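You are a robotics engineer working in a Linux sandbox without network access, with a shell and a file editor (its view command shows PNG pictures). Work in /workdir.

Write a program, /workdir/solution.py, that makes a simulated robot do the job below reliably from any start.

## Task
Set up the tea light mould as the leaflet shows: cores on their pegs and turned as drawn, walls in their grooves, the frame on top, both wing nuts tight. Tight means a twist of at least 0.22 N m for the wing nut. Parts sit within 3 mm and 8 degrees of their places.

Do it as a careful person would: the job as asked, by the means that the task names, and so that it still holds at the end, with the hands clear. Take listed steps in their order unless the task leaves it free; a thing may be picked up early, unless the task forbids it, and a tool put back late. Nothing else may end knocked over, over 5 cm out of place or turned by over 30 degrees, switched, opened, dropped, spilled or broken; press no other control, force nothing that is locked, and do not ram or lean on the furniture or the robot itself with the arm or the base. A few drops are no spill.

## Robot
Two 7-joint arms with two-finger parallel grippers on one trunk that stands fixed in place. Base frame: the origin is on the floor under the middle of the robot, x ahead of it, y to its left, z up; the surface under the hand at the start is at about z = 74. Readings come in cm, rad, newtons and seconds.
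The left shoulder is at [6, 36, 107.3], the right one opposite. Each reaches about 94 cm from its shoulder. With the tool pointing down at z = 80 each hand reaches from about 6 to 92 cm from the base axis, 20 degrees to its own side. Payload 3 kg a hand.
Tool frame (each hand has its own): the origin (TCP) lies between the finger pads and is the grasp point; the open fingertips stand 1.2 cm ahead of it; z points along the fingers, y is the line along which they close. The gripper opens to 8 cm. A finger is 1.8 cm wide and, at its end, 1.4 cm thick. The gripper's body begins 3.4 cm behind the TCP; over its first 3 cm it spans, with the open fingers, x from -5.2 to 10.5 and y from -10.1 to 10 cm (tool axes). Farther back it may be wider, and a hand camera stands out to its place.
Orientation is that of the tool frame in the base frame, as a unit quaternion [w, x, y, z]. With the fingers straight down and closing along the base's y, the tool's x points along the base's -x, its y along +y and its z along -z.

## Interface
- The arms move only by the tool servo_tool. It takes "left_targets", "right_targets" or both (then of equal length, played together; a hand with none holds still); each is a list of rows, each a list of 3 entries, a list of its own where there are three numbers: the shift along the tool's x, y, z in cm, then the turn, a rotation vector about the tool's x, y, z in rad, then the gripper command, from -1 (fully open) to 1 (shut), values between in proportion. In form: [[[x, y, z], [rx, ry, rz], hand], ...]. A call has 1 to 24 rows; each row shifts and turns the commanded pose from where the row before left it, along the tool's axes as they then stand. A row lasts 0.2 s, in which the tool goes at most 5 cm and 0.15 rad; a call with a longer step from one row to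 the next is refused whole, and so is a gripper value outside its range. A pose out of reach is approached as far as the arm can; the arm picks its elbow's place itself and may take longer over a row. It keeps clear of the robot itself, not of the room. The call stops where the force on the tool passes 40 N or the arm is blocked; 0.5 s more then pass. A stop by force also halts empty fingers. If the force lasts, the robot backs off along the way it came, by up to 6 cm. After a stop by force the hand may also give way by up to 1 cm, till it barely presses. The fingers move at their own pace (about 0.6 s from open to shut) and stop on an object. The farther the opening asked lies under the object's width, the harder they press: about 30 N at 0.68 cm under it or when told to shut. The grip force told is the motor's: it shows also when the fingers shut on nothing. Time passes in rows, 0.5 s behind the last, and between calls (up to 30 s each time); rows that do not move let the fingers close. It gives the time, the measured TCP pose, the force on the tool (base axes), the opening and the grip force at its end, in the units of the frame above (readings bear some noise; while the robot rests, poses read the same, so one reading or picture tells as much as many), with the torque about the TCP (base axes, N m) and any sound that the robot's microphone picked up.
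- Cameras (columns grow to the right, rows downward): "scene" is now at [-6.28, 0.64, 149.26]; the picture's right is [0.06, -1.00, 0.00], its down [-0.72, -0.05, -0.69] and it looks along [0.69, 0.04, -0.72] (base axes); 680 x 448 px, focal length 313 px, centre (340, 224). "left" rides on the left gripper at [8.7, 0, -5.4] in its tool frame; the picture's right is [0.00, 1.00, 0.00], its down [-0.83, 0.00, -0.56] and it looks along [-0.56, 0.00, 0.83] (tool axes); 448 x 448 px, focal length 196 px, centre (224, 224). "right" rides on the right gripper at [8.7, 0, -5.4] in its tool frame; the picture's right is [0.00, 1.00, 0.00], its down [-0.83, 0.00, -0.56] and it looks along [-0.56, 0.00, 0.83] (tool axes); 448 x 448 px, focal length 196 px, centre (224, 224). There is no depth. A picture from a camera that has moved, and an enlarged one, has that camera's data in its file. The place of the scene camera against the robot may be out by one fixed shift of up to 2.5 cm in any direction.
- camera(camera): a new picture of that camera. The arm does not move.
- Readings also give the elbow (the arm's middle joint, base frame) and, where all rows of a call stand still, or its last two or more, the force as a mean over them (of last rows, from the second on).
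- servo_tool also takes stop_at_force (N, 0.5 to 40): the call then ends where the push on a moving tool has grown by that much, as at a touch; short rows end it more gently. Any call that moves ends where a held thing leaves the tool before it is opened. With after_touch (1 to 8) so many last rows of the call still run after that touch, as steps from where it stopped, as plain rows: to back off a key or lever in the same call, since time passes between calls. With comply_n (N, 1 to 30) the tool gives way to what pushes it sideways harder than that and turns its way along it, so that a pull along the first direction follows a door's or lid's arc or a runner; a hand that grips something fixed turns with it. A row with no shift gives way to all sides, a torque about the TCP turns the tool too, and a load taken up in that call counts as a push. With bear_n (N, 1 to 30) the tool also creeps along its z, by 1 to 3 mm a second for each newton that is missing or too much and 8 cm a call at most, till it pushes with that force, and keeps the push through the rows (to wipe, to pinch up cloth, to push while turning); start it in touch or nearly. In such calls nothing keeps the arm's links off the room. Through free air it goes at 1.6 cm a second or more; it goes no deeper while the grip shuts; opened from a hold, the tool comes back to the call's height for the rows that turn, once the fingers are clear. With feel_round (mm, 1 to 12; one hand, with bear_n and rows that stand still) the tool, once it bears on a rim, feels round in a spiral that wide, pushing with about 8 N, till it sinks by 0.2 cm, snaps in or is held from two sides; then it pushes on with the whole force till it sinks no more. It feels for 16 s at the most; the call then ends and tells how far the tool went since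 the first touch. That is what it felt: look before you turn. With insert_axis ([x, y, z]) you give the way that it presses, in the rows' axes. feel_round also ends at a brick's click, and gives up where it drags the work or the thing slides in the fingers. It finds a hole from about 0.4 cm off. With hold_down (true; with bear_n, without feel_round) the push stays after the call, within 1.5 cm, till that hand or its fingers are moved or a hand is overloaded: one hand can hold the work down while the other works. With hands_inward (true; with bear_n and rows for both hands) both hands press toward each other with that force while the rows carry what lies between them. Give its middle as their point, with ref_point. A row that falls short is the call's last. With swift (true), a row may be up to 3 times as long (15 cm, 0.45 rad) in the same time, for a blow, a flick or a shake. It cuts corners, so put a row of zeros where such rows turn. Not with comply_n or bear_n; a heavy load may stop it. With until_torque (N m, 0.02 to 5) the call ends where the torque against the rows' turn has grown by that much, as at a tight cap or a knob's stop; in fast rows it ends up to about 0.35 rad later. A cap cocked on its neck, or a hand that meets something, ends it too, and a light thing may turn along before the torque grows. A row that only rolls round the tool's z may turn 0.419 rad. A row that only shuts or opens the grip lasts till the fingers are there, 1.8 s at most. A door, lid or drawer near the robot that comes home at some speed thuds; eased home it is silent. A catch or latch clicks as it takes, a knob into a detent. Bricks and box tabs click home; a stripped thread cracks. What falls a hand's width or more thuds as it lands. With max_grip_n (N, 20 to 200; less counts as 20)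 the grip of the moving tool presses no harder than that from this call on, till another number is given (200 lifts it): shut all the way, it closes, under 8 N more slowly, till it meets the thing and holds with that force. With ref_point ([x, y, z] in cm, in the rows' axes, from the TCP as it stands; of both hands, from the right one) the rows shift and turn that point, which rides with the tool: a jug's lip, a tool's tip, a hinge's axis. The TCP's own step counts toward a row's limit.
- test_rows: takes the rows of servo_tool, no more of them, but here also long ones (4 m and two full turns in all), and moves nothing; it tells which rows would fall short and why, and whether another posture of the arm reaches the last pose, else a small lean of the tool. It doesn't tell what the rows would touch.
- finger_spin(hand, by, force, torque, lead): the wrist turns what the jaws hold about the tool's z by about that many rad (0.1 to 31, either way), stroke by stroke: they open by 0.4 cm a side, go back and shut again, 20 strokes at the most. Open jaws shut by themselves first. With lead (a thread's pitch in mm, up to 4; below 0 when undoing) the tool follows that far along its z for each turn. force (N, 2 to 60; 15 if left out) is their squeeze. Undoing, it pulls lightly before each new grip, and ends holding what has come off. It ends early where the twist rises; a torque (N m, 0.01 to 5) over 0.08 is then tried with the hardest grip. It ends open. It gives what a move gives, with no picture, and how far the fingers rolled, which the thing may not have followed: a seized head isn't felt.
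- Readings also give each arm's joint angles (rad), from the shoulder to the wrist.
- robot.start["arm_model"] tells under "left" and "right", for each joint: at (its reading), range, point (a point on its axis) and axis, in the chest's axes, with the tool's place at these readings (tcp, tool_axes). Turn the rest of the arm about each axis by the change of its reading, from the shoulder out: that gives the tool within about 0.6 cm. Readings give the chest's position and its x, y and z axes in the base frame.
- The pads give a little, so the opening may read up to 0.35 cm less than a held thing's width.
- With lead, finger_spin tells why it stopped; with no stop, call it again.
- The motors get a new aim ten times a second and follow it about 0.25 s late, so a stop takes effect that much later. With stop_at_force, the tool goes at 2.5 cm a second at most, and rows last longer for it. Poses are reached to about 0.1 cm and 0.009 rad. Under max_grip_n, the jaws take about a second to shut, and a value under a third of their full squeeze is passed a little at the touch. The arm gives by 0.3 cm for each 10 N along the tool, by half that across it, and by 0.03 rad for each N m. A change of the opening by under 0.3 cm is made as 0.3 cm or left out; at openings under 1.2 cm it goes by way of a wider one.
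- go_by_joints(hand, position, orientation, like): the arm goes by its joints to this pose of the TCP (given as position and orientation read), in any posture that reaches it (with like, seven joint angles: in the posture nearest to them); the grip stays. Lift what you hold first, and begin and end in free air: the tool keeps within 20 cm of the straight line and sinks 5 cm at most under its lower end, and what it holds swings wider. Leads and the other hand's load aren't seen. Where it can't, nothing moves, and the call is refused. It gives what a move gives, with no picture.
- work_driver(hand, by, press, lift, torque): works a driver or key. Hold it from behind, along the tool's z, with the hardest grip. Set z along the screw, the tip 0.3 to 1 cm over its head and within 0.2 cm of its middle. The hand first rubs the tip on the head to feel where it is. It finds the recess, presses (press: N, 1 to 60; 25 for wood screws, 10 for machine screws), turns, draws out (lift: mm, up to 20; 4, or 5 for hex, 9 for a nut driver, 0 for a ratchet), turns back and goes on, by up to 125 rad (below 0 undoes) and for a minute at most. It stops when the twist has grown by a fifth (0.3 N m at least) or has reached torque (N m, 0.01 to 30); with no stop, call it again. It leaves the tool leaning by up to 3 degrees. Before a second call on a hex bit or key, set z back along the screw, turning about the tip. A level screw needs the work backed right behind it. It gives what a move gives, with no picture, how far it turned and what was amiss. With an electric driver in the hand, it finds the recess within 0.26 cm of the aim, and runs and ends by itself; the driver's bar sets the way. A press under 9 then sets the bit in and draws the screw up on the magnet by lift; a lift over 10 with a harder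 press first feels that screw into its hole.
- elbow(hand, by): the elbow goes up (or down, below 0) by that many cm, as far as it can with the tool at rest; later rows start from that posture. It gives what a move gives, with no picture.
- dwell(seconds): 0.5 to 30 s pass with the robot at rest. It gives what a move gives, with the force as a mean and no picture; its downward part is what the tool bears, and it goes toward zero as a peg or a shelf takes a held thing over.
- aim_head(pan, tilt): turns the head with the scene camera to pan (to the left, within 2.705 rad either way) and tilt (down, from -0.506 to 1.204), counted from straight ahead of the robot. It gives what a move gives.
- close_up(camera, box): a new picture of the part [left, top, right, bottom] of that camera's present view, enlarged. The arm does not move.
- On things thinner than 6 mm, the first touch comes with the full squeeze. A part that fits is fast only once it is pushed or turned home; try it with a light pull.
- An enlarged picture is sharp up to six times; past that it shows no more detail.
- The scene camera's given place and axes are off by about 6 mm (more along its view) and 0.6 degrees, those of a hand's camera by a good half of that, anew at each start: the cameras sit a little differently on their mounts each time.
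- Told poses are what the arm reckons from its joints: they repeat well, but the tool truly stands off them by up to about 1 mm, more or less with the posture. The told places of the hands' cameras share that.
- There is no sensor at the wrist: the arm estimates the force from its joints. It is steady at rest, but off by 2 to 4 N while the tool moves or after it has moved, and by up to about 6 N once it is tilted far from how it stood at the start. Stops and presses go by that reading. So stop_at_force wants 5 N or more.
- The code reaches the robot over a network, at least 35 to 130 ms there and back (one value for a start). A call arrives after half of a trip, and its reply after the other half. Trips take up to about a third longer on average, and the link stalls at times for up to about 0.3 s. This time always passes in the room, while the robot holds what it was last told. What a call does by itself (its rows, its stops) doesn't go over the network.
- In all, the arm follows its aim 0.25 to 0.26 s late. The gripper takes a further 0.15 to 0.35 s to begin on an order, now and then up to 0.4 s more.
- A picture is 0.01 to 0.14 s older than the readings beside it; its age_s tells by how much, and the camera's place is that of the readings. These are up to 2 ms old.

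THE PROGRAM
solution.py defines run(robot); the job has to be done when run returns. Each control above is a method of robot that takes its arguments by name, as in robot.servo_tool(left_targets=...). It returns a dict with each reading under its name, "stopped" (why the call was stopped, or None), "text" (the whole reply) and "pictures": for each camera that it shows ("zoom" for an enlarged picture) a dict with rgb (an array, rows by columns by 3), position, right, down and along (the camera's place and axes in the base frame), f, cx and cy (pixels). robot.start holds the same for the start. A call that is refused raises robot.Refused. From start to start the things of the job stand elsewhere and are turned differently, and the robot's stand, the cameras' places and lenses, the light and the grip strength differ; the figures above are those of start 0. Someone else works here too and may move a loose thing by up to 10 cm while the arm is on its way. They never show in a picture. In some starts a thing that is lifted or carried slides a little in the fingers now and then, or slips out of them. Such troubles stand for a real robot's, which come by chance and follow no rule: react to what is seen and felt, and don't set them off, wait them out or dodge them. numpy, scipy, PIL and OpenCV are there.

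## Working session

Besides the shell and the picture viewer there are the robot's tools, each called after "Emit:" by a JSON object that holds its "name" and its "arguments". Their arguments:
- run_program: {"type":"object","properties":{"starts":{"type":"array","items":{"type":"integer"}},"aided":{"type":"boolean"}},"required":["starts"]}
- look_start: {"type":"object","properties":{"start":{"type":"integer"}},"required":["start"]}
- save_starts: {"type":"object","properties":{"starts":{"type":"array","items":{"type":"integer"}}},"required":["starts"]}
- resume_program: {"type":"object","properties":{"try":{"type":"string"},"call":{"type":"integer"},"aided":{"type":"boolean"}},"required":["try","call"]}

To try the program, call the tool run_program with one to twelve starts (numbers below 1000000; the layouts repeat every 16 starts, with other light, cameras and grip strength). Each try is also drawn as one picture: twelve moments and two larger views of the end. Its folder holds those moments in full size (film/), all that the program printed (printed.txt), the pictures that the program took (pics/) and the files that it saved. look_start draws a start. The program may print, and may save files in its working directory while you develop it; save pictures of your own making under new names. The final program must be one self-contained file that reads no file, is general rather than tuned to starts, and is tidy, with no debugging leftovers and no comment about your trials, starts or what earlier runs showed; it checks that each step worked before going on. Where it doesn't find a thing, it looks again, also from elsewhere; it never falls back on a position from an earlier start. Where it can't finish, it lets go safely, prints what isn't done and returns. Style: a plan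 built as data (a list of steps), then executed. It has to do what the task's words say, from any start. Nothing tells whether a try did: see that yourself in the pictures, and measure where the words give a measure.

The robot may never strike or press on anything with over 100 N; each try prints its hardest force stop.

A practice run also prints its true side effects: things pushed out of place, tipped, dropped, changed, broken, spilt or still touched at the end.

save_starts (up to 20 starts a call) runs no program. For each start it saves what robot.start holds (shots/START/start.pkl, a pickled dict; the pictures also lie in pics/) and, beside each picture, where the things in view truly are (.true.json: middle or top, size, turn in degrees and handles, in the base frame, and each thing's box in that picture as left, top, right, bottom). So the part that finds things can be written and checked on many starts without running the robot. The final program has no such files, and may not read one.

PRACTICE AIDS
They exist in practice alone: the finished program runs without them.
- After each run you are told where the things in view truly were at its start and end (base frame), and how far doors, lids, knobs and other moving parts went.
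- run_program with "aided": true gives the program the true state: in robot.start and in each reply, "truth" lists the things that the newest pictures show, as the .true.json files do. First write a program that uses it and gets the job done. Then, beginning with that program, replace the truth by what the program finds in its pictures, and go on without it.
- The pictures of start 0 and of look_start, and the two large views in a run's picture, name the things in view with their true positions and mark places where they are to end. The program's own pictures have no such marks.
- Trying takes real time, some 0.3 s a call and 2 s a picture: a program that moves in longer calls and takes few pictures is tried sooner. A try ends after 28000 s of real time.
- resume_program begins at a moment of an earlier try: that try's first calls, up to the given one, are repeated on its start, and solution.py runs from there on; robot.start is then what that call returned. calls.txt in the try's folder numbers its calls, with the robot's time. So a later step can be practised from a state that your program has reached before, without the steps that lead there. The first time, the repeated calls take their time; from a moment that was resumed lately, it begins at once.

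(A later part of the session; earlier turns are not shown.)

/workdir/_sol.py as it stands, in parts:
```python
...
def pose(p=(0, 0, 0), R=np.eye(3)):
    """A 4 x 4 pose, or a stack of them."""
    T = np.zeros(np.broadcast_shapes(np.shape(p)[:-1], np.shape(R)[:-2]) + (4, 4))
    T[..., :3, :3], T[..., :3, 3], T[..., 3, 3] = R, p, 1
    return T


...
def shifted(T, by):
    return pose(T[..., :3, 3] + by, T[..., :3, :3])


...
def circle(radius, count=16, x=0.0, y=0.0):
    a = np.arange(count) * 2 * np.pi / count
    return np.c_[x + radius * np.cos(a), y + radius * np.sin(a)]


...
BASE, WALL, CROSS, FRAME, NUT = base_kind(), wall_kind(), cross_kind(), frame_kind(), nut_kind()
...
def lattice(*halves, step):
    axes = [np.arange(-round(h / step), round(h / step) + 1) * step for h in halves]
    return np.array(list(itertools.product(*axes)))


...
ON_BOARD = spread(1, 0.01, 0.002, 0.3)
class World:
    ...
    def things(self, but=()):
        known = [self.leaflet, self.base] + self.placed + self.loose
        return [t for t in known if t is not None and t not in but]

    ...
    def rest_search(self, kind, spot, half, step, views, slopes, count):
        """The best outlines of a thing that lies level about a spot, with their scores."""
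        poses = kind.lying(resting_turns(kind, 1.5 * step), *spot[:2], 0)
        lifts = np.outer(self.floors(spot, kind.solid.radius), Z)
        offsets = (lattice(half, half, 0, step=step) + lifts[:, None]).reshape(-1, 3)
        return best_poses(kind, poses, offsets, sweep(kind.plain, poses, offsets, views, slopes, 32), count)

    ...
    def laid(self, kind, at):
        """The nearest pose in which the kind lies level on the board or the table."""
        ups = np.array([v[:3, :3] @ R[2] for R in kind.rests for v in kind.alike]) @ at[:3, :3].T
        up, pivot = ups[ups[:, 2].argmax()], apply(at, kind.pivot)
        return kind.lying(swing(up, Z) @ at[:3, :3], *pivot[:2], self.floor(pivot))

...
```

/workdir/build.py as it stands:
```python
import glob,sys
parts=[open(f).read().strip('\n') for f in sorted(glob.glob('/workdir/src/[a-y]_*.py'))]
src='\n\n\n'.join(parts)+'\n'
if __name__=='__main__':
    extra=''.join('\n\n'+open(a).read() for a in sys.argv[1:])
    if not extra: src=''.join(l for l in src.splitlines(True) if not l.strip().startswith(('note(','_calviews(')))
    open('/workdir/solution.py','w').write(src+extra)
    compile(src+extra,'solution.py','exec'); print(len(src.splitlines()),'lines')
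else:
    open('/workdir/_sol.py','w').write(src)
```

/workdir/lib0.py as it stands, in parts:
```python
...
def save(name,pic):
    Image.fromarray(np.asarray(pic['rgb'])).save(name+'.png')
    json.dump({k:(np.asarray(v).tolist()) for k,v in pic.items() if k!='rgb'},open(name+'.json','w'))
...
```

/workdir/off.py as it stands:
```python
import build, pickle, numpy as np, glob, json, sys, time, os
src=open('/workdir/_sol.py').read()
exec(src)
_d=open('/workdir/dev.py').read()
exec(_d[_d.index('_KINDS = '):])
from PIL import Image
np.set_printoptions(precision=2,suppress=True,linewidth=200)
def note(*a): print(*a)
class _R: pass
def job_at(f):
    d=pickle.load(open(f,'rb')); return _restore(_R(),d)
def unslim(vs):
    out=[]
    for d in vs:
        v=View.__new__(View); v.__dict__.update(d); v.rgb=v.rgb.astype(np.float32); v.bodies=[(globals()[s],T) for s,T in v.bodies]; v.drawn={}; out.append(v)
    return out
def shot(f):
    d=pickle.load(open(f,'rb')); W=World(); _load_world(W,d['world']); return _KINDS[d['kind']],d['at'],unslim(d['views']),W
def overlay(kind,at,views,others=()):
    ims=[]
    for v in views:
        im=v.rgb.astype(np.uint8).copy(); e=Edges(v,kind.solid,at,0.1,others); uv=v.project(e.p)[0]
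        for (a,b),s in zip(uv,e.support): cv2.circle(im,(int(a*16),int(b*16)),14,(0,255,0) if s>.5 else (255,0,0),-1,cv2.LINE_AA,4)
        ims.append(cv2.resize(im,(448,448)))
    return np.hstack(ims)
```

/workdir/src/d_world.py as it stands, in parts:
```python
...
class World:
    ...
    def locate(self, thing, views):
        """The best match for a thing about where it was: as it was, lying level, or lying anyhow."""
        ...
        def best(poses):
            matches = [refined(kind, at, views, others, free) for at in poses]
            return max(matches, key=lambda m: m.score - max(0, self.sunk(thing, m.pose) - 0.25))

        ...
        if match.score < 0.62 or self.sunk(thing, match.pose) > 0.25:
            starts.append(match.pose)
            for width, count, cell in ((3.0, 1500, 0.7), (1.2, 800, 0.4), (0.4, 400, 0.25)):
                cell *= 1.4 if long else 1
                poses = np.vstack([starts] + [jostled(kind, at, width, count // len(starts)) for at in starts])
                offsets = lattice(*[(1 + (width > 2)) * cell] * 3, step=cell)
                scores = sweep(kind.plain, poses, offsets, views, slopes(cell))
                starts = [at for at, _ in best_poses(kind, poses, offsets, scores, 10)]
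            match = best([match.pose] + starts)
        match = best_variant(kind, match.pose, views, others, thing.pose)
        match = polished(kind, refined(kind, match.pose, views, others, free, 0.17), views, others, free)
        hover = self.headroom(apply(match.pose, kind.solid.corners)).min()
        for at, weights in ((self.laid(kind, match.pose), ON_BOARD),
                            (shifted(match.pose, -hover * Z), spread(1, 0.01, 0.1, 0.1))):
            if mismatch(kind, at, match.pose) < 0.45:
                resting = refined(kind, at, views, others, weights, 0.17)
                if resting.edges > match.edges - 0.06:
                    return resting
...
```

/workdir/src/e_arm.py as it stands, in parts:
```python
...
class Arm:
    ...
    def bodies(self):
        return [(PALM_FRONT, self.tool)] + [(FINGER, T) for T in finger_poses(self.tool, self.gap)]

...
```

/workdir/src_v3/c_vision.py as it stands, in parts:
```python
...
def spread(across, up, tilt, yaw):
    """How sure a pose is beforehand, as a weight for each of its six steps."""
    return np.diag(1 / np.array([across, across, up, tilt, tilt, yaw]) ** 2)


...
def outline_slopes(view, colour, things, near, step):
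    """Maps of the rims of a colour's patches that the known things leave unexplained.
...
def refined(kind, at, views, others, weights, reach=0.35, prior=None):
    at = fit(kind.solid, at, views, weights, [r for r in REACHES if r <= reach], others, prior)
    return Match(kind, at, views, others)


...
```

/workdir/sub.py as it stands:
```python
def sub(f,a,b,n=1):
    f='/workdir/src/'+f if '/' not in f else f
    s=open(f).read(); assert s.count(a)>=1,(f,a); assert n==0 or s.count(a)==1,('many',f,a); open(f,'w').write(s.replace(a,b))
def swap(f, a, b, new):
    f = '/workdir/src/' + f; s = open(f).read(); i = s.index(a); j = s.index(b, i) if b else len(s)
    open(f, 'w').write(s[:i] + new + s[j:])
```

Emit:
{"name": "run_program", "arguments": {"starts": [608,624,640]}}

```text
start 608: the program ran to its end; ended at 1641 s after 1012 calls; force stops 0; side effects: none; picture: runs/054_start608/film.png
truly, at the start (base frame, cm): mould base middle [76.6, 14.8, 78.8], turned -89.0 degrees; star core middle [56.2, -14.4, 76.1], turned -103.0 degrees; heart core middle [65.1, 6.3, 76.1], turned 27.0 degrees; hexagon core middle [47.6, -16.0, 76.1], turned -161.0 degrees; grooved wall middle [72.4, 41.7, 77.0], turned 21.0 degrees; grooved wall middle [72.8, -30.7, 77.0], turned -60.0 degrees; cross wall middle [51.8, 5.0, 76.8], turned -179.0 degrees; cross wall middle [51.0, 45.6, 76.8], turned 55.0 degrees; cross wall middle [68.8, -0.5, 76.8], turned 19.0 degrees; cross wall middle [71.7, -6.7, 76.8], turned -91.0 degrees; clamp frame middle [55.7, 16.1, 75.3], turned -5.0 degrees; wing nut middle [45.7, 35.8, 75.5], turned -167.0 degrees; wing nut middle [60.6, -20.1, 75.5], turned 19.0 degrees; work board middle [63.3, 10.0, 74.4], turned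 -89.0 degrees
truly, at the end (base frame, cm): mould base middle [73.6, 13.2, 78.8], turned -91.0 degrees; star core middle [73.8, 19.2, 77.7], turned -91.0 degrees; heart core middle [73.6, 13.2, 77.7], turned -91.0 degrees; hexagon core middle [73.5, 7.2, 77.7], turned 89.0 degrees; grooved wall middle [76.7, 13.2, 78.1], turned 89.0 degrees; grooved wall middle [70.5, 13.2, 78.1], turned -91.0 degrees; cross wall middle [73.6, 10.2, 78.4], turned 89.0 degrees; cross wall middle [73.7, 22.2, 78.4], turned 89.0 degrees; cross wall middle [73.7, 16.2, 78.4], turned 89.0 degrees; cross wall middle [73.5, 4.2, 78.4], turned -91.0 degrees; clamp frame middle [73.6, 13.2, 80.9], turned 89.0 degrees; wing nut middle [73.8, 25.1, 82.4], turned -72.0 degrees; wing nut middle [73.4, 1.3, 82.4], turned -41.0 degrees
Trouble: the wing nut is not where it was.
Trouble: the wing nut is not where it was.
The mould is set up.

start 624: the program ran to its end; ended at 1761 s after 1110 calls; force stops 0; side effects: none; picture: runs/054_start624/film.png
truly, at the start (base frame, cm): mould base middle [76.6, 14.8, 78.8], turned -89.0 degrees; star core middle [56.2, -14.4, 76.1], turned -103.0 degrees; heart core middle [65.1, 6.3, 76.1], turned 27.0 degrees; hexagon core middle [47.6, -16.0, 76.1], turned -161.0 degrees; grooved wall middle [72.4, 41.7, 77.0], turned 21.0 degrees; grooved wall middle [72.8, -30.7, 77.0], turned -60.0 degrees; cross wall middle [51.8, 5.0, 76.8], turned -179.0 degrees; cross wall middle [51.0, 45.6, 76.8], turned 55.0 degrees; cross wall middle [68.8, -0.5, 76.8], turned 19.0 degrees; cross wall middle [71.7, -6.7, 76.8], turned -91.0 degrees; clamp frame middle [55.7, 16.1, 75.3], turned -5.0 degrees; wing nut middle [45.7,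 35.8, 75.5], turned -167.0 degrees; wing nut middle [60.6, -20.1, 75.5], turned 19.0 degrees; work board middle [63.3, 10.0, 74.4], turned -89.0 degrees
truly, at the end (base frame, cm): mould base middle [73.5, 13.0, 78.8], turned -90.0 degrees; star core middle [73.6, 19.1, 77.7], turned -89.0 degrees; heart core middle [73.5, 13.0, 77.7], turned -89.0 degrees; hexagon core middle [73.5, 7.1, 77.7], turned -90.0 degrees; grooved wall middle [76.6, 13.0, 78.1], turned 90.0 degrees; grooved wall middle [70.4, 13.1, 78.1], turned -90.0 degrees; cross wall middle [73.5, 10.0, 78.4], turned 90.0 degrees; cross wall middle [73.4, 22.0, 78.4], turned -91.0 degrees; cross wall middle [73.5, 16.0, 78.4], turned 90.0 degrees; cross wall middle [73.5, 4.0, 78.4], turned 90.0 degrees; clamp frame middle [73.5, 13.0, 80.9], turned 90.0 degrees; wing nut middle [73.4, 24.9, 82.4], turned -145.0 degrees; wing nut middle [73.5, 1.1, 82.4], turned -150.0 degrees
Trouble: the wing nut slipped out of the fingers.
Trouble: the wing nut slipped out of the fingers.
Trouble: the wing nut slipped out of the fingers.
The mould is set up.

start 640: the program ran to its end; ended at 1544 s after 933 calls; force stops 0; side effects: none; picture: runs/054_start640/film.png
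truly, at the start (base frame, cm): mould base middle [76.6, 14.8, 78.8], turned -89.0 degrees; star core middle [56.2, -14.4, 76.1], turned -103.0 degrees; heart core middle [65.1, 6.3, 76.1], turned 27.0 degrees; hexagon core middle [47.6, -16.1, 76.1], turned -161.0 degrees; grooved wall middle [72.4, 41.7, 77.0], turned 21.0 degrees; grooved wall middle [72.8, -30.7, 77.0], turned -60.0 degrees; cross wall middle [51.8, 5.0, 76.8], turned -179.0 degrees; cross wall middle [51.0, 45.5, 76.8], turned 55.0 degrees; cross wall middle [68.8, -0.5, 76.8], turned 19.0 degrees; cross wall middle [71.7, -6.7, 76.8], turned -91.0 degrees; clamp frame middle [55.7, 16.1, 75.3], turned -5.0 degrees; wing nut middle [45.7, 35.7, 75.5], turned -167.0 degrees; wing nut middle [60.6, -20.1, 75.5], turned 19.0 degrees; work board middle [63.4, 9.9, 74.4], turned -89.0 degrees
truly, at the end (base frame, cm): mould base middle [73.5, 13.4, 78.8], turned -90.0 degrees; star core middle [73.7, 19.4, 77.7], turned -90.0 degrees; heart core middle [73.5, 13.4, 77.7], turned -90.0 degrees; hexagon core middle [73.5, 7.4, 77.7], turned -90.0 degrees; grooved wall middle [76.6, 13.4, 78.1], turned 90.0 degrees; grooved wall middle [70.4, 13.4, 78.1], turned -90.0 degrees; cross wall middle [73.4, 10.4, 78.4], turned 90.0 degrees; cross wall middle [73.5, 4.4, 78.4], turned -90.0 degrees; cross wall middle [73.5, 16.4, 78.4], turned 89.0 degrees; cross wall middle [73.6, 22.4, 78.4], turned 90.0 degrees; clamp frame middle [73.5, 13.4, 80.9], turned 90.0 degrees; wing nut middle [73.5, 25.3, 82.4], turned 10.0 degrees; wing nut middle [73.5, 1.5, 82.4], turned 85.0 degrees
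Trouble: the heart core is not where it was.
The mould is set up.
```

```bash
cd /workdir; for s in 608 624 640; do echo == $s; grep -E "drawn|base within|TROUBLE" runs/054_start$s/log.txt | cut -c1-150; done; grep -B7 -A3 "TROUBLE" runs/054_start608/log.txt | cut -c1-170 | head -40
```

```text
== 608
 116 STEP base within reach of both hands cp 74
 177 STEP base within reach of both hands cp 101
 218 STEP base within reach of both hands cp 129
 252 STEP base within reach of both hands cp 156
 265 drawn [-3.07 -1.69  0.  ] [73.34 13.29 78.13] [-1.5, -0.5, -4.1] 0.8
 275 STEP base within reach of both hands cp 176
 914 TROUBLE the wing nut is not where it was @ bring examine call 711
 940 TROUBLE the wing nut is not where it was @ catch_up inspect examine call 734
== 624
 112 STEP base within reach of both hands cp 74
 172 STEP base within reach of both hands cp 102
 204 STEP base within reach of both hands cp 127
 238 STEP base within reach of both hands cp 152
 250 drawn [-3.07 -1.69  0.  ] [73.21 13.16 78.11] [0.7, -0.8, -3.8] 0.8
 258 STEP base within reach of both hands cp 169
 946 TROUBLE the wing nut slipped out of the fingers @ bring shift set_down travel cross arrives follow stretch check_load call 749
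1018 TROUBLE the wing nut slipped out of the fingers @ bring shift pick lift go arrives follow stretch check_load call 821
1113 TROUBLE the wing nut slipped out of the fingers @ bring shift set_down follow stretch check_load call 901
== 640
 127 STEP base within reach of both hands cp 75
 189 STEP base within reach of both hands cp 102
 232 STEP base within reach of both hands cp 130
 244 drawn [-3.07 -1.69  0.  ] [73.55 13.16 78.16] [1.5, 0.2, -4.3] 0.78
 257 STEP base within reach of both hands cp 147
 334 TROUBLE the heart core is not where it was @ bring examine call 205
 888     o136_tr_wing e0.85 c0.58 [-0.03 -0.02  0.  ] [0.  0.  0.3]
 891   gap 3.69 33.8 [0.5, -1.3, 1.9]
 893     o137_tr_wing e0.87 c0.46 [ 0.1  -0.02  0.04] [ 0.7 -0.3 -0.3]
 894   move wing nut left cost 12.5 w3.69 tilt 1>57 [57.36 25.28 75.2 ] grasp [0.1  0.58 2.  ]
 901     o138_tr_wing e0.86 c0.42 [ 0.15 -0.02 -0.13] [ 0.2 -0.3  0.1]
 907 STEP first wing nut on its stud cp 703
 914     o139_loc_wing e0.37 c0.31 [57.26 25.22 76.48] moved [0.18 0.41 0.66] up [0.3  0.21 0.93] off level 1.48
 914 TROUBLE the wing nut is not where it was @ bring examine call 711
 929 parts wing(60.7,-20.0) wing(68.9,21.1)
 940     o141_loc_wing e0.24 c0.43 [65.85 20.48 79.7 ] moved [-3.01 -0.6   3.87] up [ 0.17 -0.26  0.95] off level 4.44
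 940 TROUBLE the wing nut is not where it was @ catch_up inspect examine call 734
 957 parts wing(60.7,-20.0) wing(57.4,25.3)
 966     o143_tr_mould e0.85 c0.73 [-0.01  0.01  0.01] [ 0.1  0.  -0. ]
 966     o144_tr_clamp e0.91 c0.95 [-0.   -0.03  0.02] [0.  0.2 0.1]
```

```bash
cd /workdir; python3 - <<'E'
from PIL import Image
import glob
fs=['runs/054_start608/o139_loc_wing.jpg']+sorted(glob.glob('runs/054_start608/o14[5-7]_loc_wing.jpg'))[:1]
ims=[Image.open(f) for f in fs]; print(fs)
im=Image.new('RGB',(896,448*len(ims)))
for i,x in enumerate(ims): im.paste(x,(0,448*i))
im.resize((672,336*len(ims))).save('/tmp/v.png')
E
grep -A12 " 957 parts" runs/054_start608/log.txt | cut -c1-170 | tail -9
```

```text
['runs/054_start608/o139_loc_wing.jpg', 'runs/054_start608/o145_loc_wing.jpg']
 966 STEP first wing nut on its stud cp 758
 970     o145_loc_wing e0.81 c0.42 [57.45 25.39 75.81] moved [ 0.02  0.08 -0.04] up [-0. -0.  1.] off level 0.02
 974     o146_loc_wing e0.84 c0.42 [57.43 25.4  75.82] moved [-0.01  0.01  0.01] up [ 0. -0.  1.] off level 0.01
 975   move wing nut left cost 0.8 w3.72 tilt 0>0 home grasp [0.  0.  1.7]
 976     o147_tr_wing e0.80 c0.43 [-0.02  0.   -0.  ] [ 0.  -0.   0.1]
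 979   gap 3.69 34.1 [-1.2, -0.6, 2.2]
 981     o148_tr_wing e0.90 c0.48 [ 0.08 -0.01  0.11] [ 1.5 -1.2 -0.3]
 981   move wing nut left cost 0.2 w3.69 tilt 0>2 home grasp [0.07 0.01 1.59]
 984     o149_tr_wing e0.90 c0.53 [ 0.05 -0.08  0.01] [ 0.1  0.1 -0.3]
```

View /tmp/v.png

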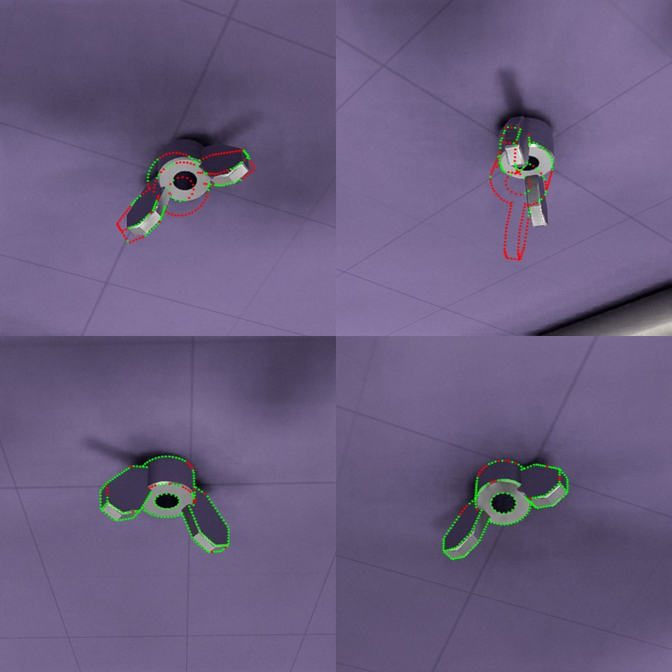

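```bash
cd /workdir; grep -n "^def tracked" -A16 src/c_vision.py; grep -n "^def strays" -A5 src/*.py; grep -n "^def refined" -A8 src/c_vision.py; cat > /tmp/t.py <<'E'
exec(open("off.py").read())
kind,at,views,W=shot('runs/054_start608/o139_loc_wing.pkl')
th=min([t for t in W.loose if t.kind is NUT],key=lambda t:np.linalg.norm(t.pose[:3,3]-at[:3,3])); others=W.bodies([th])
print(at)
free=spread(2,1,0.5,1)
sl=[outline_slopes(v,kind.colour,W.things([th]),th.middle,0.25) for v in views]
for a,s in W.rest_search(kind,th.middle,3,0.25,views,sl,4):
    m=refined(kind,a,views,others,free); print(round(s,2),a[:3,3],a[2,:3],'->',round(m.edges,2),round(m.score,2))
for name,w in (('free',free),('board',ON_BOARD)):
  for x,y in [(0,0),*circle(0.5,6)]:
    t=time.time(); m=refined(kind,shifted(W.laid(kind,at),(x,y,0)),views,others,w); print(name,round(x,1),round(y,1),round(m.edges,2),round(m.score,2),m.pose[:3,3],round(time.time()-t,2))
E
PYTHONPATH=.:$PYTHONPATH python3 /tmp/t.py
```

```text
364:def tracked(kind, at, views, others, weights, moves=(), enough=0.84):
365-    """The match of a thing that should be near the pose.
366-
367-    If that is poor, the moves give other starts, from the best pose so far and from the given one.
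368-    """
369-    best = max((refined(kind, at, views, others, weights, reach) for reach in (0.17, 0.5)),
370-               key=lambda m: m.edges)
371-    for origin, move in itertools.product((best.pose, at), moves):
372-        if best.edges < enough:
373-            match = refined(kind, move @ origin, views, others, weights, 0.25)
374-            best = match if match.edges > best.edges + 0.03 else best
375-    return best
376-
377-
378-def strays(axes, steps):
379-    """Moves in the room by the steps, which are shifts and turns in the given axes, least first."""
380-    steps = sorted(steps, key=np.count_nonzero)
src/c_vision.py:378:def strays(axes, steps):
src/c_vision.py-379-    """Moves in the room by the steps, which are shifts and turns in the given axes, least first."""
src/c_vision.py-380-    steps = sorted(steps, key=np.count_nonzero)
src/c_vision.py-381-    return [axes @ pose(step[:3], turn(step[3:])) @ inverse(axes) for step in steps if any(step)]
src/c_vision.py-382-
src/c_vision.py-383-
359:def refined(kind, at, views, others, weights, reach=0.35, prior=None):
360-    at = fit(kind.solid, at, views, weights, [r for r in REACHES if r <= reach], others, prior)
361-    return Match(kind, at, views, others)
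362-
363-
364-def tracked(kind, at, views, others, weights, moves=(), enough=0.84):
365-    """The match of a thing that should be near the pose.
366-
367-    If that is poor, the moves give other starts, from the best pose so far and from the given one.
[[ 0.86  0.51 -0.   57.08]
 [-0.51  0.86  0.   24.81]
 [-0.   -0.    1.   74.8 ]
 [ 0.    0.    0.    1.  ]]
0.63 [56.9  25.38 75.55] [ 0.26 -0.97  0.  ] -> 0.4 0.32
0.6 [58.33 24.56 74.8 ] [0. 0. 1.] -> 0.35 0.28
0.58 [57.4  25.82 75.55] [0. 1. 0.] -> 0.23 0.18
0.57 [58.24 24.29 75.55] [0.26 0.97 0.  ] -> 0.28 0.22
free 0 0 0.32 0.26 [56.98 24.9  74.91] 0.02
free 0.5 0.0 0.31 0.25 [57.5  24.91 74.78] 0.02
free 0.3 0.4 0.84 0.68 [57.43 25.41 74.77] 0.02
free -0.2 0.4 0.33 0.27 [57.07 25.28 74.72] 0.02
free -0.5 0.0 0.16 0.13 [56.65 24.75 74.66] 0.02
free -0.3 -0.4 0.15 0.12 [57.14 24.42 74.73] 0.02
free 0.3 -0.4 0.19 0.15 [57.6  24.11 74.93] 0.02
board 0 0 0.3 0.24 [57.14 25.05 74.8 ] 0.02
board 0.5 0.0 0.3 0.24 [57.45 24.96 74.8 ] 0.02
board 0.3 0.4 0.82 0.66 [57.42 25.41 74.79] 0.02
board -0.2 0.4 0.31 0.25 [56.99 25.24 74.8 ] 0.02
board -0.5 0.0 0.15 0.12 [56.6  24.85 74.8 ] 0.02
board -0.3 -0.4 0.15 0.12 [57.05 24.46 74.8 ] 0.02
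board 0.3 -0.4 0.2 0.16 [57.45 24.49 74.8 ] 0.03
```

```bash
cd /workdir; cat > /tmp/e.py <<'E'
from sub import sub
sub('d_world.py', '''            match = best([match.pose] + starts)
''', '''            match = best([match.pose, *starts, *shifted(thing.pose, lattice(0.8, 0.8, 0, step=0.4))])
''')
E
PYTHONPATH=.:$PYTHONPATH python3 /tmp/e.py; cat > /tmp/t.py <<'E'
exec(open("off.py").read())
import re
rows=[]
for lg in glob.glob('runs/05[124]_*/log.txt'):
    for l in open(lg):
        m=re.search(r'(o\d+_loc_\w+) e([\d.]+)',l)
        if m and float(m[2])<0.66: rows.append((os.path.dirname(lg)+'/'+m[1]+'.pkl',float(m[2])))
for f,e in rows[:16]:
    kind,at,views,W=shot(f)
    th=min([t for t in W.loose if t.kind is kind],key=lambda t:np.linalg.norm(t.pose[:3,3]-at[:3,3])); th.pose=at
    t=time.time(); m=W.locate(th,views); print(f[5:],e,'->',round(m.edges,2),round(time.time()-t,1))
E
PYTHONPATH=.:$PYTHONPATH python3 /tmp/t.py
```

```text
051_start514/o053_loc_cross.pkl 0.62 -> 0.62 1.5
051_start514/o057_loc_cross.pkl 0.55 -> 0.56 1.8
052_start618/o130_loc_wing.pkl 0.65 -> 0.65 0.3
052_start610/o121_loc_grooved.pkl 0.65 -> 0.65 5.8
054_start608/o139_loc_wing.pkl 0.37 -> 0.83 1.6
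054_start608/o141_loc_wing.pkl 0.24 -> 0.25 3.0
054_start608/o154_loc_wing.pkl 0.6 -> 0.6 1.5
051_start518/o132_loc_wing.pkl 0.14 -> 0.42 2.7
052_start514/o169_loc_wing.pkl 0.64 -> 0.79 1.5
054_start640/o023_loc_heart.pkl 0.3 -> 0.3 1.5
```

```bash
cd /workdir; python3 build.py; sed -n 1,24p solution.py; python3 -m pyflakes solution.py 2>&1 | head; grep -n -E "note\(|_calviews|open\(|truth|pickle" solution.py; awk 'length>120' solution.py | wc -l; diff final_v3.py solution.py | grep -c '^[<>]'; cp solution.py final_v4.py; md5sum final_v4.py
```

```text
2624 lines
"""Sets up the tea light mould: cores, walls, frame and wing nuts, as listed in PLAN at the end.

The parts are found by fitting their shapes to the hand cameras' pictures. Each step of the plan is
advanced move by move until a look confirms it; after a trouble the board is surveyed anew.
"""

import contextlib
import itertools

import cv2
import numpy as np
from scipy.spatial import ConvexHull, cKDTree
from scipy.spatial.transform import Rotation

# ---------------------------------------------------------------- poses (cm, rad)

X, Y, Z = np.eye(3)
CHANCE = np.random.default_rng(1)


def unit(v):
    v = np.asarray(v, float)
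    return v / np.maximum(np.linalg.norm(v, axis=-1, keepdims=True), 1e-12)

python3.13: No module named pyflakes
0
90
4114d77da654825c0c757d26f5146fef  final_v4.py
```

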